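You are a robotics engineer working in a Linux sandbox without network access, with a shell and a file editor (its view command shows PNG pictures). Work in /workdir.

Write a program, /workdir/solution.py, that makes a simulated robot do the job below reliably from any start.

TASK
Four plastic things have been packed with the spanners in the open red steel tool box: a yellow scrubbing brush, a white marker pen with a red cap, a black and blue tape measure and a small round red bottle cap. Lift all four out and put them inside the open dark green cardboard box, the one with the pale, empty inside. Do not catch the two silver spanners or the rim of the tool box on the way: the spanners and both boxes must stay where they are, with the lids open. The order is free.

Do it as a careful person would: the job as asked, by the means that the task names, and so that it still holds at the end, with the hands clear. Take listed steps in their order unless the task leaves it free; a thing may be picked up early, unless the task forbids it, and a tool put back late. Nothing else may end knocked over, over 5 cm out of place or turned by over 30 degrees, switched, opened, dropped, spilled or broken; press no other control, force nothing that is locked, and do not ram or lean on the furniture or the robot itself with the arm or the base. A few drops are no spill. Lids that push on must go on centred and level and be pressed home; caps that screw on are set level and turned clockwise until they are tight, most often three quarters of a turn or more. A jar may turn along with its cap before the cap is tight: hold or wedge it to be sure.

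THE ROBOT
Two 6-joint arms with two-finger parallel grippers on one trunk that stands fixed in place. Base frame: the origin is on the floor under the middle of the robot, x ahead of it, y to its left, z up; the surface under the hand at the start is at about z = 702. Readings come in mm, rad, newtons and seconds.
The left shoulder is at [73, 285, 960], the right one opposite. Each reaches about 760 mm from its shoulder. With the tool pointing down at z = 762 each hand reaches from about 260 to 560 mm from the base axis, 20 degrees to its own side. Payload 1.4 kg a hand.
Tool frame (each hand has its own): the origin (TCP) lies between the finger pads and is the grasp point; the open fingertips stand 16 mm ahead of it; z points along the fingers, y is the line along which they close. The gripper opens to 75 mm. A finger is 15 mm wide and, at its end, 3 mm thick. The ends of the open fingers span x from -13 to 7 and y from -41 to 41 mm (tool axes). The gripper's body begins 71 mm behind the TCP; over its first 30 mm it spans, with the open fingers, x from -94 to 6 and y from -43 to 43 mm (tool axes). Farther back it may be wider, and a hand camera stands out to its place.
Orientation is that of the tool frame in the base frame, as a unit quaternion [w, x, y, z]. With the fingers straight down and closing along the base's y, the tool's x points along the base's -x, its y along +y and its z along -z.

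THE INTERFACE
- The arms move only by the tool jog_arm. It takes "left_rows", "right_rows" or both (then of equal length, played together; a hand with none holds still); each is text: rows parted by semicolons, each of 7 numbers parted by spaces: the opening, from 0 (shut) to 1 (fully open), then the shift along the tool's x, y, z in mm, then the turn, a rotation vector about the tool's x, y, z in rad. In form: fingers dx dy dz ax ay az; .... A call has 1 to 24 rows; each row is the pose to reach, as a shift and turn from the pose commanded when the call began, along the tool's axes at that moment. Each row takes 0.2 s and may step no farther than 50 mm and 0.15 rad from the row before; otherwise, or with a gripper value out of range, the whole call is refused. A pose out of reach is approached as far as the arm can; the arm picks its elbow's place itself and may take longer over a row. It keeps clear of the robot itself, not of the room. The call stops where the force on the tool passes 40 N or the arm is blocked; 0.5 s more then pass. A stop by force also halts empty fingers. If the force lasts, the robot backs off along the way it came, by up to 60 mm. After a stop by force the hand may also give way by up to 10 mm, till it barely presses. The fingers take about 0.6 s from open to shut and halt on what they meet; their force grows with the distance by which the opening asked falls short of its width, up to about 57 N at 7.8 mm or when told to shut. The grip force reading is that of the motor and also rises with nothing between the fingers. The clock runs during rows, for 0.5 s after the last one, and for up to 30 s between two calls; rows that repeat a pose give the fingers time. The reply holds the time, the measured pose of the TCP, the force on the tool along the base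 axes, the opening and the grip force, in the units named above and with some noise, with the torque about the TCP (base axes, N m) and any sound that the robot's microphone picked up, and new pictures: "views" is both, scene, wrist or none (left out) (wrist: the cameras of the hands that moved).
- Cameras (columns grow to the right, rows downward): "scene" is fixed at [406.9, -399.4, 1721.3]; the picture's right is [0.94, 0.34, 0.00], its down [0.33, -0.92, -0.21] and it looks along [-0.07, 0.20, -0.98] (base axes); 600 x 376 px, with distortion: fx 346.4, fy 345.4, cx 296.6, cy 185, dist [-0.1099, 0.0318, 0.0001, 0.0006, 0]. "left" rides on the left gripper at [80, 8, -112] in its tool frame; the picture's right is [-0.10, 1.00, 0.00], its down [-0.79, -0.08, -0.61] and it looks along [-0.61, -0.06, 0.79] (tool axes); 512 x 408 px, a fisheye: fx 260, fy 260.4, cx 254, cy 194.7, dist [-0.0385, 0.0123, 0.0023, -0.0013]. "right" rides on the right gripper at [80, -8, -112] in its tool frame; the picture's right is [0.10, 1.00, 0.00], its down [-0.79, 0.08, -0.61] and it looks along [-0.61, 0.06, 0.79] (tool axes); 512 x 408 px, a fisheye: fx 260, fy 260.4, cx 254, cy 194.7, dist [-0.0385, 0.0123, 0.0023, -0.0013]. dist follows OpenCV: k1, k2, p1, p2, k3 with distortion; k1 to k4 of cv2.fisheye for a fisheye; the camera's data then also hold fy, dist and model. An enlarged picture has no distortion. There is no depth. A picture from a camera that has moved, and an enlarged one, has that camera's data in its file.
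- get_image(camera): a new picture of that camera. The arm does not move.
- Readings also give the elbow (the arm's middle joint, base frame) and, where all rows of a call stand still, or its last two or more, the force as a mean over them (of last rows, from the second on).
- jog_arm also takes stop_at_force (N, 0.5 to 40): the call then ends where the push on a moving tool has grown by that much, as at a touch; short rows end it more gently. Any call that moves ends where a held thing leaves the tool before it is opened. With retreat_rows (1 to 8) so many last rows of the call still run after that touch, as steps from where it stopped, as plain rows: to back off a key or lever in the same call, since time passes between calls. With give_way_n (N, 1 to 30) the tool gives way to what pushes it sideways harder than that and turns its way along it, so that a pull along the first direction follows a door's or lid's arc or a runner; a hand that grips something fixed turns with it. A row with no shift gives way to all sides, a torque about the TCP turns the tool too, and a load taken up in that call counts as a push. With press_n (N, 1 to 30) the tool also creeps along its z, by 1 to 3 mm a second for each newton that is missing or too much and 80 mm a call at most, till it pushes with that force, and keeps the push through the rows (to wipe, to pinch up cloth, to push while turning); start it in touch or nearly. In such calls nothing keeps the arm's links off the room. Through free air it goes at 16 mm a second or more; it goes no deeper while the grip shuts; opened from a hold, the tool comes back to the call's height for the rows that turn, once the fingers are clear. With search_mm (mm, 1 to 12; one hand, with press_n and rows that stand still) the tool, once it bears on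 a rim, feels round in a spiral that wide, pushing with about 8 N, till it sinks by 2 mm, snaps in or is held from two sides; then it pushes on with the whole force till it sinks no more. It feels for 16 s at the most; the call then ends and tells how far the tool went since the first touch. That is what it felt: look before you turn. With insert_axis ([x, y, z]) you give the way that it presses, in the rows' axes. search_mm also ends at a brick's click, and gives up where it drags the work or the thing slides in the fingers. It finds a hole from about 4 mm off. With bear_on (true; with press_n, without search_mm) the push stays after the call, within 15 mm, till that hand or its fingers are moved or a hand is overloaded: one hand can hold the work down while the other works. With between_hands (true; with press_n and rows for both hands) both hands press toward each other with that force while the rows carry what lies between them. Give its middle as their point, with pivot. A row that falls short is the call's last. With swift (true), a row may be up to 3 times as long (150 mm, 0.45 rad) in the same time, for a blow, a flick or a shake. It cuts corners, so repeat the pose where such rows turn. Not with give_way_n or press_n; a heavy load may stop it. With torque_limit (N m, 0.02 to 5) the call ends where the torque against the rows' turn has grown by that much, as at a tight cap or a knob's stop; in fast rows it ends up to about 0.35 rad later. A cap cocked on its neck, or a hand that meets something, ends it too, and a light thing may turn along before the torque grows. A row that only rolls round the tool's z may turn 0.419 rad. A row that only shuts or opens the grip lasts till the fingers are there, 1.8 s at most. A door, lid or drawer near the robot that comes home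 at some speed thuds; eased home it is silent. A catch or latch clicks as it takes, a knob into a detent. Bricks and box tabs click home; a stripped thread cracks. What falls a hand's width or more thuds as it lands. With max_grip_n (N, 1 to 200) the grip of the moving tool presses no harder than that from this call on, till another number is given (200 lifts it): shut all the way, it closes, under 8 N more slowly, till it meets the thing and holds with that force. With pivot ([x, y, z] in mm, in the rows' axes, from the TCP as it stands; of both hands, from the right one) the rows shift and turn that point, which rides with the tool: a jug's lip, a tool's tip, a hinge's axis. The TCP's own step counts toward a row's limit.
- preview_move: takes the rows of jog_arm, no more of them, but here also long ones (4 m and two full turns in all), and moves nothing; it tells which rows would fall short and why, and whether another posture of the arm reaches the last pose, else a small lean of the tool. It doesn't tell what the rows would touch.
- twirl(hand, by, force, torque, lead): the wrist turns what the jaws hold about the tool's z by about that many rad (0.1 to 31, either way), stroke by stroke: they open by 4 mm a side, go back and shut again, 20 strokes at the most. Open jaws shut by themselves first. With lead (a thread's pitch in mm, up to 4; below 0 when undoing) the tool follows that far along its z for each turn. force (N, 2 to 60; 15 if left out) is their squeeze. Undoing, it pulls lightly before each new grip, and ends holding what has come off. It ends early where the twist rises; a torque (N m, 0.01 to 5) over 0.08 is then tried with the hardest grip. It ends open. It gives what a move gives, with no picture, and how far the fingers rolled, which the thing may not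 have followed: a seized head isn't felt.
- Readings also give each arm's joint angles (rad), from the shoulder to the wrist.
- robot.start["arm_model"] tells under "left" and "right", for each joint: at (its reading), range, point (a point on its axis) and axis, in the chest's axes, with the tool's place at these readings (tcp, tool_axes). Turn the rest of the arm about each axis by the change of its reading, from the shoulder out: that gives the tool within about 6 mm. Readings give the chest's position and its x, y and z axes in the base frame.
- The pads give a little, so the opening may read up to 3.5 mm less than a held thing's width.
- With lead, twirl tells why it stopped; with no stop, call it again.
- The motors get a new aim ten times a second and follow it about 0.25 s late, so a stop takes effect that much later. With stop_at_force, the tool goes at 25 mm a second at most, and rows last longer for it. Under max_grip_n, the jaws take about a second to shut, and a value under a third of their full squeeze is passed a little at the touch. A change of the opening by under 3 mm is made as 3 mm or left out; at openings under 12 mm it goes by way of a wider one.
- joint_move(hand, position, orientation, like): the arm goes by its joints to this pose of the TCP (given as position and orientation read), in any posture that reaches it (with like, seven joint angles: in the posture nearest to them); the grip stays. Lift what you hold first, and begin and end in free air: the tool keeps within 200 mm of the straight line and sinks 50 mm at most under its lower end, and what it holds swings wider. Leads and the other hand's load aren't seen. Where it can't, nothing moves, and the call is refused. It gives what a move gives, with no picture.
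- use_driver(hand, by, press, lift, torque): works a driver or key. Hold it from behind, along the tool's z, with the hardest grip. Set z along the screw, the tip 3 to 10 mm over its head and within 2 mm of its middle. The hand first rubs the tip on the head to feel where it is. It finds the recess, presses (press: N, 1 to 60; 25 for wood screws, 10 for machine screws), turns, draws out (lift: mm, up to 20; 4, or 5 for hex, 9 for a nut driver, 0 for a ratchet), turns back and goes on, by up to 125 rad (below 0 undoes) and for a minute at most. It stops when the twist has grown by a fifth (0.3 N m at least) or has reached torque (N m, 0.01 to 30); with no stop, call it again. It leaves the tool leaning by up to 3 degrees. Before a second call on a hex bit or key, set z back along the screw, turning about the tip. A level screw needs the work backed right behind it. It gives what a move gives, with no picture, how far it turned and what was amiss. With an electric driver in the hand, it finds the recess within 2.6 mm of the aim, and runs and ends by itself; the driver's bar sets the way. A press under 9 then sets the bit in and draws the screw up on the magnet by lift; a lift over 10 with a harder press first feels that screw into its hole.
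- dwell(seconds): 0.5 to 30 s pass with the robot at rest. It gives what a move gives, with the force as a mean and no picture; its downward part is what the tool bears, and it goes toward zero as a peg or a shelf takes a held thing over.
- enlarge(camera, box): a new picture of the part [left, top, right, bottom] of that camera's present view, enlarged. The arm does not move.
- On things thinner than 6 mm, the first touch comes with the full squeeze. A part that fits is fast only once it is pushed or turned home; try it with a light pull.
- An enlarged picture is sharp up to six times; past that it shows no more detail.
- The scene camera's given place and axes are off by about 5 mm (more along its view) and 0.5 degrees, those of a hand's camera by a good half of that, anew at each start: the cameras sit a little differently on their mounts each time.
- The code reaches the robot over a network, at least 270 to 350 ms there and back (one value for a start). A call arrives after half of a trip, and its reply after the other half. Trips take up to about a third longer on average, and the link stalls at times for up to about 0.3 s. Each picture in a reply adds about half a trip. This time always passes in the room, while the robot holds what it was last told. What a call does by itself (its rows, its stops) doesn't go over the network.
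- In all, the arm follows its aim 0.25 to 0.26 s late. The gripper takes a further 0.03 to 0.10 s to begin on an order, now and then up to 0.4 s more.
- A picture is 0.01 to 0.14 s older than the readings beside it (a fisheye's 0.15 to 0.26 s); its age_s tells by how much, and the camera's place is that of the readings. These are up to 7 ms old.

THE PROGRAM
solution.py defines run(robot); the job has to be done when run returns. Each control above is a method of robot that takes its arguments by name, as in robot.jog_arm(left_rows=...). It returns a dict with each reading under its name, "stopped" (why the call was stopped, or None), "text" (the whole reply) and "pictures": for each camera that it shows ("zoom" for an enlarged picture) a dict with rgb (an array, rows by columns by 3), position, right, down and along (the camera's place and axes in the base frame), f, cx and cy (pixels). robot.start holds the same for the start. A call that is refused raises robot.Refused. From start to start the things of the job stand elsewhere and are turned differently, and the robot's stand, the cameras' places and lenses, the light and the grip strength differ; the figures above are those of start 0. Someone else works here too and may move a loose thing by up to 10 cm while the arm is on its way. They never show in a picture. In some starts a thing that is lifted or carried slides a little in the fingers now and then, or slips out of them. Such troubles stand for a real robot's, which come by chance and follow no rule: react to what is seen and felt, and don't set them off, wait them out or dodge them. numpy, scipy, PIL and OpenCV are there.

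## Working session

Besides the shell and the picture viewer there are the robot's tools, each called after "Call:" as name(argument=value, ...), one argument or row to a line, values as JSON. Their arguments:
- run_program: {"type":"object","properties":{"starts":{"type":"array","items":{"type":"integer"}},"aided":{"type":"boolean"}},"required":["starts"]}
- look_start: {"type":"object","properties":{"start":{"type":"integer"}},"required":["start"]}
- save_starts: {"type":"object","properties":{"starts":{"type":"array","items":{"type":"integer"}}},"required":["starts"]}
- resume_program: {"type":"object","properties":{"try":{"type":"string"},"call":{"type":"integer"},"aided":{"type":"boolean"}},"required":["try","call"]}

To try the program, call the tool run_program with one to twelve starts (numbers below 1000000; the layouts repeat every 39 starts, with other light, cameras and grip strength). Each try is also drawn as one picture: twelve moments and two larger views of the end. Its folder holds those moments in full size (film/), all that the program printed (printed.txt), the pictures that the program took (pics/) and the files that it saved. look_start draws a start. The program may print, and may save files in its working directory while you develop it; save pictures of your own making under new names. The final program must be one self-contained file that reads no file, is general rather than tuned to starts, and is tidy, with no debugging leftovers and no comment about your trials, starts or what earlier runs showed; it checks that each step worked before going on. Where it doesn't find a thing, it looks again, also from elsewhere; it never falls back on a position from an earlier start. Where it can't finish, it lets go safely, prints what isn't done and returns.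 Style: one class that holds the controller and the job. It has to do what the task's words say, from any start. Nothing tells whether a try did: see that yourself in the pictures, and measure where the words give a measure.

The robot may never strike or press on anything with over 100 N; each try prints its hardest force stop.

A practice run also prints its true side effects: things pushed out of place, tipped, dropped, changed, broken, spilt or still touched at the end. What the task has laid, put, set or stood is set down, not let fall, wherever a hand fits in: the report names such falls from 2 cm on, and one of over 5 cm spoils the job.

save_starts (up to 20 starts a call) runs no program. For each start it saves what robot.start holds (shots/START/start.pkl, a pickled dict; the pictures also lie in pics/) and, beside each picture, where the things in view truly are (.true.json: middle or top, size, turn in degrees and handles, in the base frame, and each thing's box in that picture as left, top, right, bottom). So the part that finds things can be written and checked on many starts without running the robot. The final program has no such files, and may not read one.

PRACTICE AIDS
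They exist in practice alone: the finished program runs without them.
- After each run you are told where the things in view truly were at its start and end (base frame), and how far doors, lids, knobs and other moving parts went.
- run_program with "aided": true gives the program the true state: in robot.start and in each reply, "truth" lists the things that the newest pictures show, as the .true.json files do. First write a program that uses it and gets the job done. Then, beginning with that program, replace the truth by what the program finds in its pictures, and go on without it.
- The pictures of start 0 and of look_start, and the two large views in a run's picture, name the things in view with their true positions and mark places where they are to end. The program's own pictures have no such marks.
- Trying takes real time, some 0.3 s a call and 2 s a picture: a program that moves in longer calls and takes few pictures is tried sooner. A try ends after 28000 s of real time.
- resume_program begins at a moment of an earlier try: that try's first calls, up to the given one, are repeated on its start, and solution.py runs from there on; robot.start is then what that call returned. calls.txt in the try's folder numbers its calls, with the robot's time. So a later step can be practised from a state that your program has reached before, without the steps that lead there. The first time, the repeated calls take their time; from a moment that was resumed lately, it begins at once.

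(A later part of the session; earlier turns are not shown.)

```bash
cd /workdir; cat src/b_see.py
```

```text
# ------------------------------------------------------------------------------------------------- pictures

def view_of(picture):
    pose = shift(*picture['position'])
    pose[:3, :3] = Rotation.from_matrix(np.transpose([picture[k] for k in ('right', 'down', 'along')])).as_matrix()
    return Record(rgb=np.asarray(picture['rgb'], np.float32), pose=pose, lens=picture)


def pixels(view, points):
    """Where the points show in the picture; those that the lens can't see come out far off it."""
    x, y, z = np.moveaxis((points - view.pose[:3, 3]) @ view.pose[:3, :3], -1, 0)
    lens, k = view.lens, view.lens.get('dist')
    radius = np.hypot(x, y) + 1e-9
    angle = np.arctan2(radius, z)
    if lens.get('model') == 'fisheye':
        scale = angle * np.polyval([*k[::-1], 1], angle ** 2) / radius
        u, v = x * scale, y * scale
    else:
        u, v = x / np.maximum(z, 1), y / np.maximum(z, 1)
        if k is not None:
            r2 = u * u + v * v
            scale = np.polyval([k[4], k[1], k[0], 1], r2) + 2 * k[2] * v + 2 * k[3] * u
            u, v = u * scale + k[3] * r2, v * scale + k[2] * r2
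    uv = np.stack([lens['cx'] + lens['f'] * u, lens['cy'] + lens.get('fy', lens['f']) * v], -1)
    return np.where(angle[..., None] < 1.03, uv, -99).astype(np.float32)


def framed(view, uv, margin=2):
    return ((uv > margin) & (uv < np.array(view.lens['rgb'].shape[1::-1]) - 1 - margin)).all(-1)


def lookup(image, uv):
    return cv2.remap(image, np.asarray(uv, np.float32), None, cv2.INTER_LINEAR)


def blur(image, sigma):
    return cv2.GaussianBlur(image, (0, 0), sigma)


def hidden(eye, points, solids, margin=0.0):
    """Which of the points lie behind or in a solid, seen from the eye."""
    rays = (points - eye).reshape(-1, 3).T.astype(np.float32)
    result = np.zeros(rays.shape[1], bool)
    for s in solids:
        start, half = apply(s.frame, [eye]).T.astype(np.float32), np.float32(s.half + s.pad + margin)[:, None]
        if (np.abs(start) < half).all():
            continue
        rate = 1 / (s.frame[:3, :3].astype(np.float32) @ rays + 1e-6)
        a, b = (-half - start) * rate, (half - start) * rate
        result |= np.maximum(np.minimum(a, b).max(0), 0) < np.minimum(np.maximum(a, b).min(0), 1)
    return result.reshape(points.shape[:-1])


def in_sight(view, points, solids):
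    return framed(view, pixels(view, points)) & ~hidden(view.pose[:3, 3], points, solids)


def climb(score, guesses, spread, rounds=12, count=96):
    """Random search from the guesses with shrinking steps: the best parameters and their score."""
    guesses = np.atleast_2d(np.array(guesses, float))
    values = score(guesses)
    for i in range(rounds):
        best = np.argsort(-values)[:max(12 - i, 3)]
        trials = guesses[np.resize(best, count)] + RANDOM.normal(size=(count, len(spread))) * spread * 0.75 ** i
        guesses, values = np.vstack([guesses[best], trials]), np.r_[values[best], score(trials)]
    return guesses[values.argmax()], values.max()


def sheet_of(view, frame, half, step, blockers=(), pale=False):
    """The picture as it falls on the plane z = 0 of the frame, and which of it is in plain sight.
    pale: the ground there is bench or cardboard rather than red paint."""
    x, y = np.meshgrid(np.arange(-half[0], half[0], step), np.arange(-half[1], half[1], step))
    points = apply(frame, np.stack([x, y, 0 * x], -1))
    eye, uv = view.pose[:3, 3], pixels(view, points)
    shrink = step * view.lens['f'] / np.linalg.norm(eye - frame[:3, 3])
    seen = framed(view, uv) & (lookup(view.rgb, uv).max(-1) > 3)
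    covered = np.float32(hidden(eye, points[::2, ::2], blockers, 1.5))
    seen &= cv2.resize(covered, x.shape[::-1]) < 0.3
    return Record(rgb=lookup(blur(view.rgb, max(0.4 * shrink, 0.5)), uv), seen=np.float32(seen), points=points,
                  frame=frame, half=np.array(half), step=step, eye=apply(inverse(frame), [eye])[0], clues={},
                  pale=pale, light=np.log(np.percentile(view.rgb[::4, ::4, 0], 90) + 4))


def onto(sheet, poses, points):
    """Where the points of a model fall on the sheet, as columns and rows."""
    p = apply(inverse(sheet.frame) @ poses, points) - sheet.eye
    return (sheet.eye[:2] + p[..., :2] * sheet.eye[2] / np.maximum(-p[..., 2:], 12) + sheet.half) / sheet.step


# ----------------------------------------------------------------------- clues: what each pixel looks like

def local_mean(sheet, image, reach):
    return blur(image * sheet.seen, reach / sheet.step) / (blur(sheet.seen, reach / sheet.step) + 1e-4)


def clue(sheet, kind):
    """From -1 to 1 for each pixel of the sheet: does it look like this kind of surface? 0 where it is hidden."""
    def usual(image, percent):
        return np.percentile(image[sheet.seen >= sheet.seen.max()][::7], percent)

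    if kind not in sheet.clues:
        r, g, b = np.moveaxis(np.log(sheet.rgb + 4), -1, 0)
        if kind == 'ruddy' or kind == 'red' and sheet.pale:
            value = (r - g - 0.27) * 6
        elif kind == 'relief':
            value = (g - local_mean(sheet, g, 2.5 * sheet.step + 2)) * 8
        elif kind == 'crease':
            value = (blur(g, 0.6) - blur(g, 1.6)) * 25
        elif kind == 'plain':
            grain = np.abs(g - local_mean(sheet, g, 1.2 * sheet.step))
            value = np.minimum(1 - local_mean(sheet, np.minimum(grain / (usual(grain, 50) + 1e-4), 3), 4),
                               np.minimum((0.3 - np.abs(r - b)) * 8, (g - usual(g, 50) + 0.8) * 3))
        elif kind == 'yellow':
            value = (g - b - 0.6 * (r - g) - 0.3) * 6
        elif kind == 'white':
            value = np.minimum(np.minimum(0.36 - r + g, 0.4 - g + b) * 6, (g - usual(r, 50) + 0.4) * 5)
        elif kind == 'dark':
            gloom = (sheet.light - 0.4 if sheet.pale else usual(r, 70)) - r
            value = np.minimum((0.38 - r + g + 0.8 * (b - g) + 0.45 * np.clip(gloom - 0.7, 0, 1)) * 6, (gloom - 0.35) * 5)
            value = np.maximum(value, (b - r - 0.15) * 5)
        else:       # red plastic is a cooler and brighter red than the paint of the tool box
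            tint = 0.6 * (r - g) + b - g
            glow = np.clip(r - local_mean(sheet, r, 30), -0.3, 0.6)
            value = 18 * (tint - max(usual(tint, 80), 0.2)) - 1.7 + 2.2 * glow + 9 * np.maximum(glow - 0.25, 0)
            value = np.minimum(value, (r - g - 0.27) * 6)
        sheet.clues[kind] = np.float32(np.clip(value, -1, 1)) * sheet.seen
    return sheet.clues[kind]


# -------------------------------------------------------------------------------- fitting models to a sheet

def paint(shape, spots, corner, size):
    """The model's tones on a canvas. A part with four corners is a face that shows from one side only."""
    canvas = np.zeros((size[1], size[0], len(shape.clues)), np.float32)
    spots, first = np.int32((spots - corner) * 16), 0
    for tone, points in shape.parts:
        spot, first = spots[first:first + len(points)], first + len(points)
        if len(spot) > 4 or cv2.contourArea(spot, True) > 0:
            cv2.fillConvexPoly(canvas, cv2.convexHull(spot), tone, shift=4)
    return canvas


def scorer(sheet, shape):
    """A function that tells for each pose how well the model's tones agree with the clues (in square mm)."""
    clues = np.dstack([clue(sheet, kind) for kind in shape.clues])
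    corners, size = np.vstack([points for _, points in shape.parts]), np.array(sheet.seen.shape[::-1])

    def score(poses):
        spots = onto(sheet, poses, corners)
        low, high = np.clip(spots.min(1), 0, size - 1).astype(int), np.clip(spots.max(1) + 2, 1, size).astype(int)
        return sheet.step ** 2 * np.array([np.vdot(paint(shape, s, a, b - a), clues[a[1]:b[1], a[0]:b[0]])
                                           for s, a, b in zip(spots, low, high)])
    return score


def search(sheet, shape, rest, yaw_step, cell, reach):
    """Poses (x, y, yaw in the sheet's frame) worth trying for the model, which stands at rest in that frame."""
    clues = np.dstack([clue(sheet, kind) for kind in shape.clues])
    corners = np.vstack([points for _, points in shape.parts])
    n, pad = int(cell / sheet.step / 2), int(reach / sheet.step)
    padded = np.pad(clues, ((pad, pad + 2 * n), (pad, pad + 2 * n), (0, 0)))
    found = []
    for row, column in product(*[range(n, size + n - 1, 2 * n) for size in sheet.seen.shape]):
        window = padded[row - n:row + n + 2 * pad, column - n:column + n + 2 * pad]
        if (window > 0).sum() < 10:
            continue
        middle = np.array([column, row])
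        for yaw in np.arange(0, 360, yaw_step) * DEG:
            T = sheet.frame @ planar(*(middle * sheet.step - sheet.half), yaw) @ rest
            spots = onto(sheet, T, corners)
            low = np.clip(spots.min(0) - middle, -pad, pad - 2).astype(int) + pad
            high = np.clip(spots.max(0) - middle + 2, 1 - pad, pad).astype(int) + pad
            canvas = paint(shape, spots, middle - pad + low, high - low)
            part = window[low[1]:high[1] + 2 * n, low[0]:high[0] + 2 * n]
            _, value, _, at = cv2.minMaxLoc(cv2.matchTemplate(part, canvas, cv2.TM_CCORR))
            found.append((value, *((middle - n + at) * sheet.step - sheet.half), yaw))
    return np.array(sorted(found, reverse=True)[:40]).reshape(-1, 4)[:, 1:]


def slide(sheet, shape, T, spread, guesses=((0, 0, 0),), rest=np.eye(4), rounds=10):
    """The best fitting pose that a level shift and turn of T gives, and its score."""
    score = scorer(sheet, shape)
    size = np.abs(np.vstack([points for _, points in shape.parts])[:, :2]).max()
    level = planar(*T[:2, 3], yaw_of(sheet.frame), T[2, 3])

    def poses(p):
        return level @ planar(*p.T) @ inverse(level) @ T @ rest

    best, value = climb(lambda p: score(poses(p)), guesses, spread * np.array([1, 1, 1.3 / size]), rounds, 48)
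    return poses(best), value


def face(T, tone, back, x, y):
    """A flat face that looks along the z of T, and its other side."""
    corners = apply(T, [(x[0], y[0], 0), (x[1], y[0], 0), (x[1], y[1], 0), (x[0], y[1], 0)])
    return [(tone, corners)] + ([(back, corners[::-1])] if back else [])


def block(T, low, high):
    return apply(T, grid(*zip(low, high)).T)


def judge(sheet, shape, T):
    """Which share of the model is in sight, and how well its worst clue and all its clues agree there (-1 to 1)."""
    spots = onto(sheet, T, np.vstack([points for _, points in shape.parts]))
    low = np.clip(spots.min(0), -1000, 1000)
    whole = np.abs(paint(shape, spots, low, np.clip(spots.max(0) - low + 2, 1, 1000).astype(int))).sum((0, 1))
    canvas = paint(shape, spots, 0, sheet.seen.shape[::-1])
    shown = (np.abs(canvas) * sheet.seen[..., None]).sum((0, 1))
    agreed = np.array([np.vdot(canvas[..., i], clue(sheet, kind)) for i, kind in enumerate(shape.clues)])
    return shown.sum() / (whole.sum() + 1), (agreed / (shown + 1)).min(), agreed.sum() / (shown.sum() + 1)


def coarser(sheet, factor, kinds):
    def shrink(a):
        return cv2.resize(a, None, fx=1 / factor, fy=1 / factor, interpolation=cv2.INTER_AREA)
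    return Record(**{**vars(sheet), 'step': sheet.step * factor, 'seen': shrink(sheet.seen),
                     'half': sheet.half - sheet.step * (factor - 1) / 2,
                     'clues': {kind: shrink(clue(sheet, kind)) for kind in kinds}})


def best_fit(sheet, name, rest):
    """The pose at which the thing, lying as at rest, fits the sheet best, and its score."""
    shape, upright = SHAPES[name], name in ROUND and rest[2, 2] > 0.9
    rough = coarser(sheet, max(int(3.5 / sheet.step), 1), shape.clues)
    rest = shift(z=-sheet.frame[2, 3]) @ rest
    guesses = search(rough, shape, rest, 360 if upright else 15, max(sheet.eye[2] / 4, 70), 150)
    return slide(sheet, shape, slide(sheet, shape, sheet.frame, 3, guesses, rest)[0], 2) if len(guesses) else (None, 0)


def hunt(sheet, name, level):
    """Where the thing lies on that level, in any of the ways in which it can lie; None if it doesn't show."""
    shape, found = SHAPES[name], [(0, 0, None)]
    around = shift(*np.ptp(corners_of(name), axis=0)[:2, None] * [[0.5, -0.5, 0, 0], [0, 0, 0.6, -0.6]])
    for i, rest in enumerate(shape.rests):
        T, value = best_fit(sheet, name, set_down(name, rest, level))
        if value > 0:
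            shown, worst, agreed = judge(sheet, shape, T)
            plan = planar(*T[:2, 3], yaw_of(T))
            beside = scorer(sheet, shape)(plan @ around @ inverse(plan) @ T)
            if worst > 0.3 and shown * agreed > 0.33 and beside.max() < 0.7 * value:
                found.append((value * (0.85 if i else 1), i, T))
    return max(found)[2]


def recheck(view, name, T, blockers, pale):
    """The thing's pose T as the view bears it out or puts it right, and how well they agree (1 if it is hidden)."""
    shape, corners = SHAPES[name], apply(T, corners_of(name))
    middle = (corners.min(0) + corners.max(0)) / 2
    sheet = sheet_of(view, shift(*middle), np.ptp(corners[:, :2], axis=0) / 2 + 60, 1.0, blockers, pale)
    shown, _, before = judge(sheet, shape, T)
    if shown < 0.45 or sheet.eye[2] < 30:
        return T, 1.0
    fitted = slide(sheet, shape, T, 3)[0]
    agreed = judge(sheet, shape, fitted)[2]
    DEBUG('recheck', name, shown, before, agreed, (fitted - T)[:2, 3])
    return fitted if agreed > max(before + 0.12, 0.45) else T, max(agreed, before)


def shell(half, rim, thick, inner, floor, outer):
    """An open box as seen from above: its inner walls, its floor and those outer walls that face the eye."""
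    (x, y), (dx, dy) = half, thick
    return (face(shift(z=rim), inner, None, (-x, x), (-y, y))
            + face(shift(z=FLOOR), floor, None, (dx - x, x - dx), (dy - y, y - dy))
            + [part for i, (a, b) in enumerate(((x, y), (y, x)) * 2) for part in
               face(turn(2, i * np.pi / 2) @ shift(y=-b) @ turn(0, np.pi / 2), outer, None, (-a, a), (BENCH, rim))])


def strip(tone, T, low, high):
    return [(tone, block(T, low, high))]


# ------------------------------------------------------------------------------- matching a view to the map

def matches(old, new, size, reach):
    """Points of the ground on the old sheet, and where the same pattern lies on the new one."""
    def pattern(sheet):
        red = np.log(sheet.rgb[..., 0] + 10)
        return np.clip(local_mean(sheet, red, 0.7 * sheet.step) - local_mean(sheet, red, 4 * sheet.step),
                       -0.15, 0.15) * sheet.seen
    a, b = pattern(old), np.pad(pattern(new), reach)
    usable = cv2.blur(old.seen * new.seen, (2 * size + 1,) * 2, borderType=cv2.BORDER_CONSTANT) > 0.6
    usable[:size] = usable[-size:] = usable[:, :size] = usable[:, -size:] = False
    places, pairs = np.argwhere(usable[::5, ::5]) * 5, []
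    for y, x in places[RANDOM.permutation(len(places))[:500]]:
        fit = cv2.matchTemplate(b[y - size:y + size + 2 * reach + 1, x - size:x + size + 2 * reach + 1],
                                a[y - size:y + size + 1, x - size:x + size + 1], cv2.TM_CCOEFF_NORMED)
        _, top, _, (i, j) = cv2.minMaxLoc(fit)
        if top > 0.5 and 0 < i < 2 * reach and 0 < j < 2 * reach:
            before, after = fit[[j, j - 1], [i - 1, i]], fit[[j, j + 1], [i + 1, i]]
            offset = np.array([i, j]) - reach + 0.5 * (after - before) / (2 * top - after - before + 1e-6)
            pairs.append((old.points[y, x], old.points[y, x] + old.frame[:3, :2] @ offset * old.step))
    return np.array(pairs).reshape(-1, 2, 3).transpose(1, 0, 2)


# ---------------------------------------------------------------------------------------------- fitting edges

def edges(*lines, gap=5.0):
    """Points along the lines, each paired with a point a little farther on."""
    strings = [beads(0, *line, gap=gap)[:, :3] for line in lines]
    return np.stack([np.vstack([s[:-1] for s in strings]), np.vstack([s[1:] for s in strings])])


def oblong(x, y, z):
    return [(-x, -y, z), (x, -y, z), (x, y, z), (-x, y, z), (-x, -y, z)]


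def trace(view, model, T, blockers, spread):
    """The pose near T at which the model's edges lie on edges of the picture, and the share that does.
    spread: how far to look along x, y, z and in turn (as a shift at the model's rim)."""
    model = model[:, in_sight(view, apply(T, model.mean(0) * [0.96, 0.96, 1]), blockers)]
    if model.shape[1] < 12:
        return T, 0.0
    shade = blur(np.log(view.rgb + 12), 0.8)
    gy, gx = np.gradient(shade, axis=(0, 1))
    tensor = np.dstack([(a * b).mean(-1) for a, b in ((gx, gx), (gx, gy), (gy, gy))])
    scale = view.lens['f'] / np.linalg.norm(apply(T, model[0]) - view.pose[:3, 3], axis=1).mean()
    spread = np.array(spread) / [1, 1, 1, np.abs(model[..., :2]).max()]
    x, y = np.moveaxis(np.diff(pixels(view, apply(T, model.swapaxes(0, 1))), axis=1)[:, 0], -1, 0)
    across = np.stack([y * y, -2 * x * y, x * x], -1) / (x * x + y * y + 1e-6)[:, None]

    def poses(p):
        return T @ planar(p[..., 0], p[..., 1], p[..., 3], p[..., 2])

    def strength(p):
        energy = lookup(smooth, pixels(view, apply(poses(p), model.mean(0))))
        crossing = (energy * across).sum(-1)
        lead = np.sqrt(np.maximum(crossing, 0)) - np.sqrt(np.maximum(energy[..., 0] + energy[..., 2] - crossing, 0))
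        return lead / (np.abs(lead) + 0.025)

    best = RANDOM.uniform(-1, 1, (400, 4)) * spread
    for width in (0.25, 0.1):
        smooth = blur(tensor, max(width * spread[0] * scale, 1))
        best = climb(lambda p: strength(p).mean(1), best, spread * 1.5 * width, 10)[0]
    return poses(best), (strength(best[None]) > 0.2).mean()


FINGER_LINES = ([(6, 37.5, 16), (6, 40.3, 16), (6, 43.1, 0), (6, 45.5, -12), (6, 53.2, -30), (6, 61.2, -49.5),
                 (6, 61.2, -62.5), (-40, 61.2, -62.5)], [(-37.9, 37.5, -32), (-25.3, 37.5, -12), (-8.6, 37.5, 12)])
FINGER_EDGES = edges(*[np.array(line) * [1, side, 1] for line in FINGER_LINES for side in (-1, 1)], gap=3)
GREEN = (-1.5, 0, 0)

# Each box: tones to find it by, edges to fit it by, and how coarse and how wide the search for it is
BOXES = {
    'steel': Record(
        half=STEEL_HALF, solids=steel_solids, clues=('ruddy', 'relief'), coarse=4, reach=520,
        parts=(shell(STEEL_HALF, STEEL_RIM, (2, 2), (1, -1), (1, 0), (1, -1))
               + strip((1, -1), STEEL_LID, (-194, -247, 0), (194, -2, 26))
               + strip((-1, 3), shift(), (-185, 122.5, 777), (185, 125.5, 779))),
        edges=edges(oblong(191.5, 120.5, STEEL_RIM), oblong(190, 119, FLOOR + 1), gap=8),
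        frame=block(shift(), (-215, -145, BENCH), (215, 145, STEEL_RIM))),
    'card': Record(
        half=CARD_HALF, solids=card_solids, clues=('relief', 'plain', 'crease'), coarse=2, reach=330,
        parts=(shell(CARD_HALF, CARD_RIM, (4, 1.5), (-0.7, 0.1, 0), (0, 0.2, 0), GREEN)
               + [part for low, high in (((-111, -76), (111, -75)), ((-111, 75), (111, 76)),
                                         ((-111, -76), (-109, 76)), ((109, -76), (111, 76)))
                  for part in strip((-0.7, 0, -2), shift(), (*low, CARD_RIM - 1), (*high, CARD_RIM))]
               + face(CARD_LID @ turn(1, np.pi), (0.7, 0.2, 0), GREEN, (-111, 111), (-153, -1))
               + face(CARD_LID @ shift(y=-153) @ turn(0, np.pi / 2), GREEN, (0, 0, 0), (-145, 145), (-64, 0))),
        edges=edges(oblong(110.5, 75.5, CARD_RIM), oblong(105.5, 73, FLOOR + 1),
                    apply(CARD_LID, [(-111, 0, -1.5), (-111, -153, -1.5), (111, -153, -1.5), (111, 0, -1.5)])),
        frame=block(shift(), (-150, -115, BENCH), (150, 220, CARD_RIM))),
}


def bench_sheet(scene, blockers, level=CARD_RIM):
    """All of the bench that the arms can reach."""
    return sheet_of(scene, shift(560, -80, level), (460, 690), 3.0, blockers)


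def find_box(sheet, box):
    rest = shift(z=-sheet.frame[2, 3])
    guesses = search(coarser(sheet, box.coarse, box.clues), box, rest, 8, 230, box.reach)
    return slide(sheet, box, sheet.frame, 5, guesses, rest)[0] if len(guesses) else None
```

```bash
cd /workdir; python dev/odd.py 011; ls runs/011_start75; cat runs/011_start75/debug.txt | tail -40
```

```text
47 5:MmarkR12/14 25:MtapeR5/16 43:MbottR10/22 59:MbrusL12/26 68:grip brush [ 1 -6  2] real 441 cpu 75
55 8:DmarkL3/14 22:DmarkL3/14 34:DmarkL8/14 45:MmarkR21/30 65:MtapeR14/16 83:DbottL4/2 96:MbottR5/12 clash 113:MbrusL16/28 118:!left arm is 49 mm off its path 123:MmarkR9/23 138:MbrusR15/30 real 771 cpu 167
59 5:MmarkL4/10 10:!marker pen is not where it was 15:MmarkL5/15 33:MtapeR16/39 39:!Trouble: there is no clear path for the right arm clash 44:MtapeL2/9 51:!left  row 8 (left hand): the held thing left the tool; the c 55:MmarkR6/7 clash 70:MtapeL21/43 87:MbottR10/21 95:!bottle cap has slipped out of the hand clash clash 113:MbrusL7/25 122:put brush [ 7 -4 10] 130:DbottL39/2 132:!left  row 20 (left hand): the force on the tool passed its l 136:DbottL38/2 138:!left  row 22 (left hand): the arm was blocked (hand on somet 142:DbottL39/2 152:DbottL2/2 162:MbottL10/10 181:MbottL1/19 real 900 cpu 216
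65 5:MmarkR9/13 23:MtapeR13/17 39:DbottR3/2 50:MbottR7/18 68:MbrusR2/14 79:put brush [-2 -1 17] real 497 cpu 91
68 5:MmarkR7/15 24:MtapeR1/4 clash 42:MbottR6/35 clash 60:MbrusR10/19 72:put brush [ 2  7 11] real 426 cpu 72
71 5:MmarkR8/8 10:!marker pen is not where it was 15:DmarkL4/8 27:MmarkR17/24 44:MtapeR14/17 63:DbottL3/2 75:MbottR2/12 93:MbrusL2/15 real 603 cpu 119
72 5:MmarkL11/16 24:DtapeL2/5 33:DtapeL3/6 43:DtapeL3/6 52:MtapeR25/38 72:DbottL3/1 82:DbottL1/1 clash 92:MbottR9/15 112:MbottR14/19 123:put bottle [7 0 4] 130:MbrusL8/22 144:put brush [ 5 -5 12] real 705 cpu 154
73 5:MmarkL4/6 25:MtapeL1/12 42:MbottL5/14 60:MbrusL7/16 71:put brush [10 -8 17] real 425 cpu 76
75 5:DmarkL1/16 clash 17:MmarkL10/22 35:MtapeR14/19 41:regfail 45:!right  row 6 (right hand): the held thing left the tool; the 50:MtapeR7/20 clash 68:MbottL9/25 110:!Not in the green box: brush real 561 cpu 118
77 5:MmarkR10/14 11:regfail clash 24:MtapeR14/23 42:DbottL3/2 clash 54:MbottR5/10 clash clash 70:MbrusR5/12 real 509 cpu 98
calls.txt
debug.txt
film
film.png
log.pkl
pics
printed.txt
solution.py
[98 318s] recheck brush 1.0 0.93 0.93 [0.2 0.9]
[98 318s] recheck long spanner 0.94 0.82 0.84 [-0.5  0.2]
[98 318s] recheck short spanner 0.99 0.8 0.85 [0.2 0.3]
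[98 318s] recheck marker pen 0.81 0.89 0.87 [ 0.6 -3.4]
[98 318s] recheck tape measure 1.0 0.92 0.91 [-5.9  4.1]
[98 318s] recheck bottle cap 1.0 0.86 0.87 [-0.4 -0.2]
[100 318s] map card 0 [ 454.  -177.4] 5.04 0.96
[101 318s] map steel 0 [510.3 117.7] 0.05 0.98
[101 318s] recheck brush 1.0 0.93 0.93 [0.2 0.9]
[101 318s] recheck long spanner 0.94 0.82 0.84 [-0.6  0.7]
[101 318s] recheck short spanner 0.99 0.81 0.85 [0.2 0.1]
[101 318s] recheck marker pen 0.81 0.89 0.86 [ 0.9 -3.6]
[101 318s] recheck tape measure 1.0 0.92 0.91 [-6.8  4. ]
[101 318s] recheck bottle cap 1.0 0.87 0.88 [-0.4 -0.2]
[103 318s] map card 0 [ 454.1 -177.4] 5.04 0.96
[104 318s] map steel 0 [510.3 117.8] 0.06 0.98
[104 318s] recheck brush 1.0 0.94 0.94 [-0.   0.1]
[104 318s] recheck long spanner 0.94 0.82 0.83 [-0.5  1.6]
[104 318s] recheck short spanner 0.99 0.8 0.85 [0.2 0.4]
[104 318s] recheck marker pen 0.81 0.89 0.86 [ 0.7 -3.7]
[104 318s] recheck tape measure 1.0 0.92 0.92 [-6.9  2.5]
[104 318s] recheck bottle cap 1.0 0.87 0.88 [-0.4 -0.1]
[106 318s] map card 0 [ 454.2 -177.4] 5.02 0.96
[107 318s] map steel 0 [510.3 117.7] 0.05 0.98
[107 318s] recheck brush 1.0 0.93 0.93 [-0.1  0.2]
[107 318s] recheck long spanner 0.94 0.82 0.84 [-0.5  0.9]
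[107 318s] recheck short spanner 0.99 0.8 0.85 [0.2 0.5]
[107 318s] recheck marker pen 0.81 0.89 0.86 [ 0.8 -3.8]
[107 318s] recheck tape measure 1.0 0.92 0.91 [-6.8  4. ]
[107 318s] recheck bottle cap 1.0 0.87 0.88 [-0.3 -0.1]
[109 318s] map card 0 [ 454.1 -177.3] 5.0 0.96
[110 318s] map steel 0 [510.2 117.7] 0.04 0.98
[110 318s] recheck brush 1.0 0.93 0.93 [0.2 0.9]
[110 318s] recheck long spanner 0.94 0.82 0.84 [-0.5  0.6]
[110 318s] recheck short spanner 0.99 0.8 0.86 [ 0.2 -0.2]
[110 318s] recheck marker pen 0.81 0.89 0.86 [ 0.7 -3.6]
[110 318s] recheck tape measure 1.0 0.92 0.92 [-6.3  3.2]
[110 318s] recheck bottle cap 1.0 0.87 0.88 [-0.2 -0.5]
[110 318s] PRINT Not in the green box: brush
[110 318s] end real 561 cpu 118
```

```bash
cd /workdir; cat dev/t_state.py dev/rep.py dev/lib.py dev/wrap.py dev/odd.py dev/t_shift.py
```

```text
"""plan from a logged state: RUN call name"""
from rep import *
L=load(sys.argv[1]);J=at(L,int(sys.argv[2]));name=sys.argv[3];T=J.things[name];t=time.time()
print([(g.hand[0],round(g.cost,1),g.opening,g.hold.point[0].tolist()) for g in J.choice_of_grasps(name,T)])
o=J.options(name,T,'card');print(len(o),o and round(o[0].cost,1),round(time.time()-t,1))
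w=J.best_shift(name,min([x.grasp.cost for x in o],default=40));print(w and (hasattr(w,'tools'),w.cost,w.after,diff(w.thing,T)),round(time.time()-t,1))
from lib import *
import lib; lib.job(); from lib import *
import copy
def at(L,i):
    """Job as it stood just before call i+1 (after all that was computed from call i), with the readings of call i"""
    J=Job(Record(start=L[0][2]));vars(J).update(copy.deepcopy(L[min(i+1,len(L)-1)][3]))
    J.reading=[r for n,k,r,t in L[:i+1] if 'right_position' in r][-1]
    for h in HANDS:
        if L[i][3] and L[i][3]['arms'][h].held and not J.arms[h].held: J.arms[h].held=L[i][3]['arms'][h].held
    return J
def pic(L,i):
    J=at(L,i);c,p=list(L[i][2]['pictures'].items())[-1]
    return J,c,(J.hand_view(c,p) if c in HANDS else view_of(p))
def overlay(L,i,sc=1):
    J,c,v=pic(L,i);cl=[apply(T,corners_of(k)) for k,T in J.things.items()]+[apply(T,BOXES[k].edges[0,::2]) for k,T in J.boxes.items()]
    if c in HANDS and J.arms[c].held: cl.append(apply(J.tool(c)@J.arms[c].held.carried,corners_of(J.arms[c].held.name)))
    return show(v,cl,sc,0.7,i)
if __name__=='__main__':
    L=load(sys.argv[1]);mont([overlay(L,int(i),0.85 if L[int(i)][0]=='enlarge' else 1) for i in sys.argv[2:]],'v/a.png',3)
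import sys,time,pickle,glob,os; sys.path.insert(0,'dev'); sys.path.insert(0,'.')
from tab import truth,starts
from mont import mont
for f in ['a_geom','b_see']:
    if os.path.exists(f'src/{f}.py'): exec(compile(open(f'src/{f}.py').read(),f'src/{f}.py','exec'))
np.set_printoptions(precision=1,suppress=True,linewidth=170)
NM={'tape measure':'tape measure','marker pen':'marker pen','bottle cap':'lid','brush':'scrubbing brush','long spanner':'spannerL','short spanner':'spannerS'}
P=lambda t:planar(t['centre'][0],t['centre'][1],t['yaw']*DEG)
def start(s): return pickle.load(open(f'shots/{s}/start.pkl','rb'))
def load(run): return pickle.load(open(f'runs/{run}/log.pkl','rb'))
def xyy(T): return np.r_[T[:2,3],yaw_of(T)]
def diff(A,B): return np.r_[A[:2,3]-B[:2,3],((yaw_of(A)-yaw_of(B))/DEG+180)%360-180]
def show(view,clouds,sc=1.5,gam=0.75,label=''):
    im=cv2.resize(view.rgb[:,:,::-1],None,fx=sc,fy=sc,interpolation=cv2.INTER_CUBIC); im=(255*(np.clip(im,0,255)/255.)**gam).astype(np.uint8)
    for c in clouds:
        for u in (pixels(view,c)+0.5)*sc-0.5: cv2.circle(im,np.int32(np.clip(u,-999,9999)*16),12,(255,255,0),-1,cv2.LINE_AA,4)
    cv2.putText(im,str(label),(3,14),0,0.5,(0,255,255),1)
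    return im
S6=[0,1,2,8,18,22,26,28,29,33,34,37]
def pics(run):
    d={}
    for n,k,r,t in load(run):
        if r.get('pictures') and n!='start':
            for c,p in r['pictures'].items(): d[t if t!='park' else 'park'+c]=(p,r)
    return d
DEBUG=lambda *a:None
def job():
    src=''.join(open(f).read() for f in sorted(glob.glob('src/[c-z]_*.py')))
    exec(compile(src,'job','exec'),globals())

import pickle, time, traceback, copy
np.set_printoptions(precision=1, suppress=True, linewidth=170)
_G = Record(job=None, rec=None)
def DEBUG(*a):
    with open('debug.txt', 'a') as f:
        print(f'[{len(_G.rec.log) - 1} {_G.job.reading["time_s"]:.0f}s]', *[round(float(x), 2) if isinstance(x, (float, np.floating)) else x for x in a], file=f)
class Rec:
    def __init__(s, r): s.r = r; s.start = r.start; s.Refused = r.Refused; s.log = [('start', {}, r.start, None)]
    def __getattr__(s, n):
        def f(**k):
            J = _G.job
            state = copy.deepcopy({key: getattr(J, key) for key in ('boxes', 'things', 'bottles', 'arms')})
            rep = getattr(s.r, n)(**k); s.log.append((n, k, rep, state)); return rep
        return f
def run(robot):
    R = _G.rec = Rec(robot); J = _G.job = Job(R); t0 = time.time(); c0 = time.process_time()
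    def say(*a): DEBUG('PRINT', *a); __import__('builtins').print(*a)
    globals()['print'] = lambda *a, **k: __import__('builtins').print(*a, **k) if k else say(*a)
    try:
        J.run()
    except Exception:
        say(traceback.format_exc()[-700:])
    finally:
        DEBUG('end real', round(time.time() - t0), 'cpu', round(time.process_time() - c0))
        pickle.dump(R.log, open('log.pkl', 'wb'))
"""only what is out of the ordinary"""
import sys,re,glob,numpy as np
for d in sys.argv[1:]:
  for f in sorted(glob.glob(f'/workdir/runs/{d}*/debug.txt')):
    out=[]
    for l in open(f):
        l=re.sub(r' +',' ',l.rstrip());m=re.match(r'\[(\d+) \d+s\] (\w+) ?(.*)',l)
        if not m:
            if l and not l.startswith('['): out.append('\n'+l[:150])
            continue
        i,k,r=m.groups();v=re.search(r'\[([^\]]*)\]',r)
        if k in('grip','put'):
            v=np.array(v[1].split(),float)
            if np.abs(v).max()>(3.5 if k=='grip' else 6): out.append(f'{i}:{k} {r.split()[0]} {v.round().astype(int)}')
        elif k in('move','drag'):
            w=r.split();h=[x for x in w if x in('left','right')][0];j=w.index(h);out.append(f'{i}:{k[0].upper()}{w[0][:4]}{h[0].upper()}{float(w[j+1]):.0f}/{float(w[j+2]):.0f}')
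        elif k=='PRINT' and 'All four' not in r: out.append(f'{i}:!'+r.replace('Trouble: the ','').replace('arm was stopped: stopped in','')[:60])
        elif k=='pack' and float(r.split()[-1])>100: out.append('clash')
        elif k=='register' and 'failed' in r: out.append(f'{i}:regfail')
        elif k=='box' and float(r.split()[-1])<0.75: out.append(f'{i}:box{r}')
        elif k=='end': out.append(r)
    print(f.split('/')[-2][9:],' '.join(out))
from t_plan import *
for s in map(int,sys.argv[1:]):
    J=setup(s);todo=list(TO_MOVE);print(s,end=' ')
    for name in TO_MOVE:
        todo.remove(name)
        for k in range(3):
            o=J.options(name,J.things[name],'card');c=min([w.grasp.cost for w in o],default=40)
            if c<=AWKWARD: break
            t=time.time();w=J.best_shift(name,c)
            if w is None: print('no shift',end=' ');break
            a=inverse(J.boxes['steel'])@J.things[name];b=inverse(J.boxes['steel'])@w.thing
            if hasattr(w,'tools'):
                S=J.surroundings(None,(name,));g=J.room(w.hand,0,S,floor=FAR)(joints_for(w.hand,w.tools)).min(0)
                print(f'\n   {name[:4]} drag {w.hand[0]} cost {w.cost:.0f} after {w.after:.0f}','lean',np.arccos(-w.tools[[0,-1],2,2])/DEG,'gap',g.min().round(),S[g.argmin()].tag,diff(b,a),f'{time.time()-t:.0f}s',end=' ')
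            else: print(f'\n   {name[:4]} relay {w.grasp.hand[0]} cost {w.cost:.0f} after {w.after:.0f}',diff(b,a),f'{time.time()-t:.0f}s',end=' ')
            J.things[name]=w.thing
        if not o: print(name[:4],'NONE',end=' ');del J.things[name];continue
        w=J.leave_room(o,todo)[0];g=w.grasp;J.arms[g.hand].seen_at=g.q;J.things[name]=w.thing
        print(f'| {name[:4]} {g.hand[0]}{g.hold.width:.0f} {g.cost:.0f}+{w.cost-g.cost:.0f}',end=' ')
    print(flush=True)
```

View /workdir/runs/011_start75/film.png

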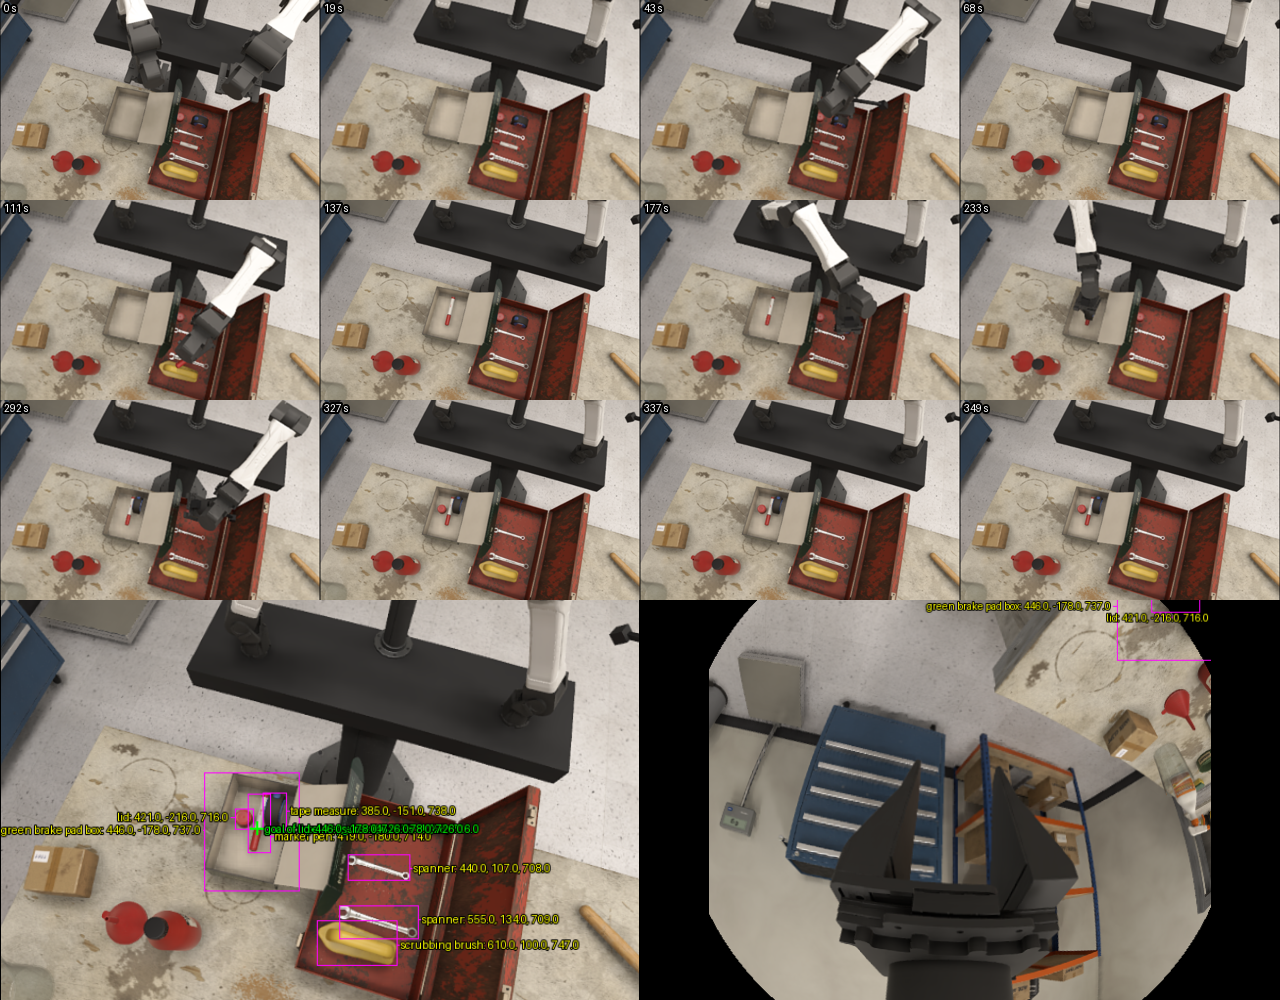

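```bash
cd /workdir; grep -v recheck runs/011_start75/debug.txt | grep -v ' map ' | tail -50; cat dev/t_plan.py; python dev/t_state.py 011_start75 86 brush
```

```text
[5 13s] found tape measure steel [387.7 138.8 705. ] -89.98 1.0
[5 13s] found marker pen steel [500.   98.3 714.2] -90.01 1.0
[5 13s] found bottle cap steel [388.5  46.7 716. ] -31.78 1.0
[5 13s] found long spanner steel [564.3 136.2 705. ] -90.08 1.0
[5 13s] found short spanner steel [448.6 108.5 705. ] -90.2 1.0
[5 13s] drag marker pen left 1.13 15.52 [ 5.2 29.5] [15.2 15.2]
[6 13s] fingers [-3.1  1.9 -0.9] 0.93
[7 37s] register 469 [ 8.2 16.1 -3.1]
[9 48s] register 386 [ 0.9 -7.1  1.5]
[10 51s] register 337 [1.8 2.7 0.5]
[17 67s] found marker pen steel [500.  102.5 714.2] -90.13 1.0
[17 67s] found bottle cap steel [388.5  46.5 716. ] -11.42 1.0
[17 67s] pack [('bott', 17.7), ('mark', 21.7), ('brus', 22.7), ('tape', 18.5)] 494.89
[17 67s] move marker pen left 9.7 21.66 width 16.5 to [ 420.1 -172.7  714.2]
[20 98s] register 457 [ 2.2 -2.9 -1.3]
[21 101s] register 424 [-1.   0.7  0.2]
[23 106s] grip marker pen 15.9 [-1.1  1.2 -1.3]
[25 115s] box [  4.9 -10.8   9.5] 0.94
[26 117s] box [-1.1 -0.6 -0.8] 0.98
[28 121s] put marker pen [ 0.5 -0.5 -0.9] [2.6, -4.1, 1.7] 15.9
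[35 136s] found bottle cap steel [388.5  46.4 716. ] -11.5 1.0
[35 136s] pack [('brus', 9.6), ('bott', 13.7), ('tape', 19.0)] 44.4
[35 136s] move tape measure right 14.47 18.98 width 68 to [ 418.7 -145.5  705. ]
[36 136s] fingers [-1.7 -0.2 -1.4] 0.93
[38 154s] register 476 [ 8.1  0.6 -2.6]
[40 166s] register 410 [0.2 2.8 1.8]
[41 168s] register failed 2.5 14 12
[44 174s] grip tape measure 71.3 [ 0.9 -0.8  1.2]
[45 177s] PRINT Trouble: the right arm was stopped: stopped in row 6 (right hand): the held thing left the tool; the commanded pose is now the measured one
[45 177s] 
[50 185s] found tape measure steel [412.4 158.1 705. ] -80.47 1.0
[50 185s] found bottle cap steel [388.5  46.6 716. ] 11.23 1.0
[50 185s] pack [('brus', 8.3), ('bott', 11.5), ('tape', 19.9)] 40.91
[50 185s] move tape measure right 6.76 19.92 width 32 to [ 386.9 -155.1  705. ]
[54 217s] register 278 [ 2.8 -2.8 -0.9]
[57 224s] grip tape measure 31.7 [-0.4 -1.4  0. ]
[59 234s] box [ 1.6 -3.7 -2.7] 0.92
[60 236s] box [1.5 0.8 0.1] 0.95
[62 240s] put tape measure [4.9 3.  1.2] [-1.7, -1.1, 2.8] 31.7
[68 251s] found bottle cap steel [391.1  51.4 725. ] 0.23 0.0
[68 251s] pack [('bott', 24.9), ('brus', 8.9)] 174.44
[68 251s] move bottle cap left 9.35 24.93 width 40 to [ 423.9 -212.1  748. ]
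[71 280s] register 322 [ 2.1 -5.3  4.2]
[74 287s] grip bottle cap 38.6 [ 1.3 -0.7 -0.1]
[76 296s] box [ 2.1 -7.2  5.9] 0.9
[77 299s] box [-0.7 -3.3 -1.1] 0.94
[79 303s] put bottle cap [ 1.6  0.8 -1.5] [-3.0, 9.3, 1.1] 38.6
[86 318s] found bottle cap card [ 431.  -215.5  716. ] -10.88 1.0
[110 318s] PRINT Not in the green box: brush
[110 318s] end real 561 cpu 118
from lib import *
import lib; lib.job(); from lib import *
from fake import Fake
def setup(s):
    F=Fake(s);J=Job(F);T=truth(s)
    J.boxes={'steel':P(T['red tool box']),'card':P(T['green brake pad box'])}
    rel={'bottle cap':(-120,-70),'tape measure':(-121,20),'short spanner':(-60,-10),'marker pen':(-10,-20),'long spanner':(55,17),'brush':(110,-17)}
    J.things={k:set_down(k,J.boxes['steel']@planar(*v,-np.pi/2),FLOOR) for k,v in rel.items()}
    J.bottles=[set_down('bottle',P(T['fuel bottle cap']),BENCH)] if 'fuel bottle cap' in T else []
    for h in HANDS:
        Tl=tool_pose(h,PARKED);F.r[h+'_position']=list(Tl[:3,3]);F.r[h+'_orientation']=list(np.roll(Rotation.from_matrix(Tl[:3,:3]).as_quat(),1));F.cmd[h]=Tl;J.arms[h].aim=PARKED.copy()
    J.reading=F.r
    return J
if __name__=='__main__':
  for s in list(map(int,sys.argv[1:])) or starts:
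    if s==9: continue
    J=setup(s);t=time.time();r='';todo=list(TO_MOVE)
    for name in TO_MOVE:
        todo.remove(name);o=J.options(name,J.things[name],'card')
        if not o: r+=f' | {name[:4]} none'; del J.things[name]; continue
        w=J.leave_room(o,todo)[0];g=w.grasp;J.arms[g.hand].seen_at=g.q;rel=inverse(J.boxes['card'])@w.thing
        r+=f' | {name[:4]} {g.hand[0]} {g.cost:.0f}+{w.cost-g.cost:.0f} ({rel[0,3]:.0f},{rel[1,3]:.0f})';J.things[name]=w.thing
    print(s,r,f'{time.time()-t:.0f}s',flush=True)
[('l', np.float64(4.6), 50, [3.0, 0.0, 73.0]), ('l', np.float64(7.2), 50, [3.0, 0.0, 73.0]), ('l', np.float64(13.9), 50, [3.0, 0.0, 73.0]), ('l', np.float64(16.9), 50, [3.0, 0.0, 73.0])]
0 [] 0.2
(False, np.float64(9.649018713326333), np.float64(5.308628116475452), array([-240. ,   -6.6,  -29.7])) 1.0
```

```bash
cd /workdir; grep -v recheck runs/011_start59/debug.txt | grep -v ' map ' | cut -c1-170 | sed -n 8,200p
```

```text
[5 13s] found long spanner steel [623.3 178.4 705. ] -89.74 1.0
[5 13s] found short spanner steel [509.7 138.9 705. ] -89.88 1.0
[5 13s] pack [('brus', 15.6), ('mark', 9.6), ('bott', 17.9), ('tape', 10.7)] 59.52
[5 13s] move marker pen left 3.8 9.57 width 16.5 to [ 443.9 -127.1  714.2]
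[6 13s] fingers [ 2.8 -1.4 -4.2] 0.95
[7 40s] register 455 [-1.1 -6.1 -1.3]
[9 48s] register 356 [ 0.9 -2.8  0.9]
[10 50s] register 243 [0.4 0.4 0.2]
[10 50s] PRINT Trouble: the marker pen is not where it was
[10 50s] 
[15 62s] found marker pen steel [585.6 192.6 714.2] -89.51 1.0
[15 62s] pack [('mark', 15.1), ('brus', 10.2), ('bott', 17.4), ('tape', 6.1)] 58.59
[15 62s] move marker pen left 4.77 15.13 width 16.5 to [ 400.9 -126.1  714.2]
[18 84s] register 478 [-1.7  2.5 -0.3]
[19 87s] register 387 [ 0.1 -3.1  0. ]
[21 92s] grip marker pen 19.0 [ 0.3  1.4 -1.5]
[23 99s] box [-6.2 -7.8  1.8] 0.93
[24 102s] box [ 0.2  2.3 -0.8] 0.96
[26 106s] put marker pen [ 2.2 -0.8 -0.4] [-2.0, 1.6, 2.4] 19.0
[33 120s] found long spanner steel [623.2 177.5 705. ] -89.74 1.0
[33 120s] pack [('brus', 10.1), ('bott', 26.3), ('tape', 38.6)] 81.32
[33 120s] move tape measure right 16.27 38.62 width 32 to [ 437.6 -217.4  705. ]
[34 120s] fingers [ 0.8 -0.2 -6. ] 0.93
[36 135s] register 483 [  1.  -17.6   1.1]
[39 150s] register 412 [-5.   0.1 -3.3]
[39 150s] PRINT Trouble: there is no clear path for the right arm
[39 150s] 
[44 160s] pack [('brus', 10.3), ('bott', 17.3), ('tape', 9.3)] 156.55
[44 160s] move tape measure left 1.8 9.3 width 32 to [421.2 -84.5 705. ]
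[46 174s] register 493 [ 0.4 -5.4  1.4]
[47 177s] register 485 [0.2 0.  0.5]
[50 183s] grip tape measure 31.9 [-1.1 -1.   0.6]
[51 186s] PRINT Trouble: the left arm was stopped: stopped in row 8 (left hand): the held thing left the tool; the commanded pose is now the measured one
[51 186s] 
[55 192s] found tape measure steel [493.   84.6 720. ] -106.08 0.0
[55 192s] found bottle cap steel [406.4  99.6 716. ] -16.33 1.0
[55 192s] found short spanner steel [512.1 143.3 705. ] -84.46 1.0
[55 192s] pack [('mark', 6.6), ('tape', 1.4)] 8.48
[55 192s] move marker pen right 5.67 6.64 width 16.5 to [ 420.1 -136.6  714.2]
[57 206s] box [-6.9 -3.7 -2. ] 0.92
[58 209s] box [-1.9  1.  -0.2] 0.94
[61 215s] grip marker pen 16.0 [-0.   0.2 -0.5]
[62 216s] box [ 0.5 -2.3  0. ] 0.92
[64 221s] put marker pen [ 1.   0.3 -0.8] [0.1, 0.2, 0.6] 16.0
[70 231s] pack [('bott', 25.6), ('brus', 12.9), ('tape', 43.3)] 347.81
[70 231s] move tape measure left 20.58 43.33 width 68 to [ 469.5 -243.8  743. ]
[73 250s] register 471 [ 0.   1.9 -0.5]
[74 252s] register 265 [ 0.4  0.4 -0. ]
[76 257s] grip tape measure 74.1 [-1.3 -1.1 -0.4]
[77 262s] box [ 2.7 -5.5  4.2] 0.98
[78 265s] box [ 0.6  1.  -0.6] 0.96
[80 269s] put tape measure [-0.8  1.3 -0.7] [-2.2, 3.0, -0.6] 72.2
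[87 283s] found tape measure card [ 472. -245.  720.] -153.17 0.0
[87 283s] found marker pen card [ 413.9 -129.7  714.2] 107.54 1.0
[87 283s] pack [('bott', 21.2)] 21.24
[87 283s] move bottle cap right 9.96 21.24 width 40 to [ 466.1 -136.8  716. ]
[90 303s] register 494 [-2.8 -4.3 -1.2]
[91 306s] register 485 [-2.2  1.7 -1.1]
[93 315s] grip bottle cap 44.5 [-1.2 -0.6 -1.8]
[95 324s] box [-0.5  0.1 -3. ] 0.95
[95 324s] PRINT Trouble: the bottle cap has slipped out of the hand
[95 324s] 
[100 331s] found brush steel [692.7 138.8 705. ] -83.3 1.0
[100 331s] found short spanner steel [636.4 148.4 705. ] -84.45 1.0
[102 342s] box [ 1.2 -0.  -4. ] 0.94
[105 358s] register 340 [ 0.3 -5.4  2.6]
[106 362s] register 292 [-2.5 -3.2 -0.8]
[108 373s] register 120 [ 3.1 -5.   1.2]
[110 388s] register 356 [-0.3  0.9 -2.9]
[113 406s] register 300 [ 3.2 10.2 -2.5]
[113 406s] pack [('brus', 9.6), ('tape', 32.5)] 197.01
[113 406s] pack [('brus', 24.8), ('bott', 28.5)] 235.61
[113 406s] move brush left 6.91 24.85 width 26 to [ 471.7 -112.9  724. ]
[115 420s] register 91 [-1.2 -2.8 -0.6]
[116 425s] register 275 [-1.3 -1.4  1.1]
[118 429s] grip brush 22.4 [-1.5  0.5 -0.3]
[119 433s] box [-0.8 -0.6  5.7] 0.93
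[122 442s] put brush [ 7.3 -4.1 10.2] [-3.9, 6.2, 3.4] 22.0
[130 455s] found bottle cap steel [415.4 220.3 725. ] 98.97 0.0
[130 455s] found short spanner steel [636.5 149.1 705. ] -84.22 1.0
[130 455s] found brush card [ 466.1 -120.   705. ] -62.19 1.0
[130 455s] drag bottle cap left 38.7 1.87 [ 10.4 -59.1] [18.8 18.8]
[132 475s] PRINT Trouble: the left arm was stopped: stopped in row 20 (left hand): the force on the tool passed its limit at 43 N (the readings are from after the stop); 
[132 475s] 
[136 481s] found short spanner steel [636.7 148.4 705. ] -84.2 1.0
[136 481s] drag bottle cap left 37.81 1.85 [ 10.4 -59.1] [18.9 18.9]
[138 496s] PRINT Trouble: the left arm was stopped: stopped in row 22 (left hand): the arm was blocked (hand on something outside); the commanded pose is now the measured
[138 496s] 
[142 502s] found short spanner steel [636.5 149.  705. ] -84.2 1.0
[142 502s] drag bottle cap left 38.87 1.87 [ 10.4 -59.1] [18.9 18.9]
[144 515s] register 444 [ 4.3 -1.1  3.9]
[145 517s] register 397 [ 0.9 -1.8  0.5]
[152 532s] found bottle cap steel [419.9 202.7 725. ] -80.49 0.0
[152 532s] found short spanner steel [636.6 148.9 705. ] -84.13 1.0
[152 532s] drag bottle cap left 1.76 2.25 [30.  0.] [13.3 13.3]
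[154 544s] register 439 [-0.4  1.3 -0. ]
[155 546s] register 407 [0.6 0.  0.2]
[162 561s] found bottle cap steel [408.6 189.3 716. ] 27.04 1.0
[162 561s] move bottle cap left 9.62 9.79 width 40 to [454.2 126.5 716. ]
[164 576s] register 441 [-0.1  1.1 -0.4]
[165 578s] register 190 [ 2.1 -3.1  1.8]
[169 586s] grip bottle cap 41.0 [-0.8 -1.3 -2.1]
[170 588s] register 469 [-1.6  2.  -1.9]
[171 590s] register 427 [ 0.7  2.1 -1.1]
[174 596s] put bottle cap [ 2.5 -1.   0.8] [-8.6, 2.2, 3.7] 40.7
[181 607s] move bottle cap left 1.06 19.36 width 40 to [ 387.6 -115.3  739. ]
[184 625s] register 413 [-2.2 -0.8 -0.2]
[185 628s] register 332 [0.5 0.3 0.3]
[187 633s] grip bottle cap 39.1 [ 0.4 -0.7 -0.5]
[188 637s] box [ 3.8 -4.5  3.7] 0.95
[189 640s] box [ 2.3 -0.2 -0.7] 0.91
[191 644s] put bottle cap [-1.5 -0.2 -3.4] [-4.6, 5.8, 1.2] 39.1
[198 658s] PRINT All four things are in the green box.
[198 658s] end real 900 cpu 216
```

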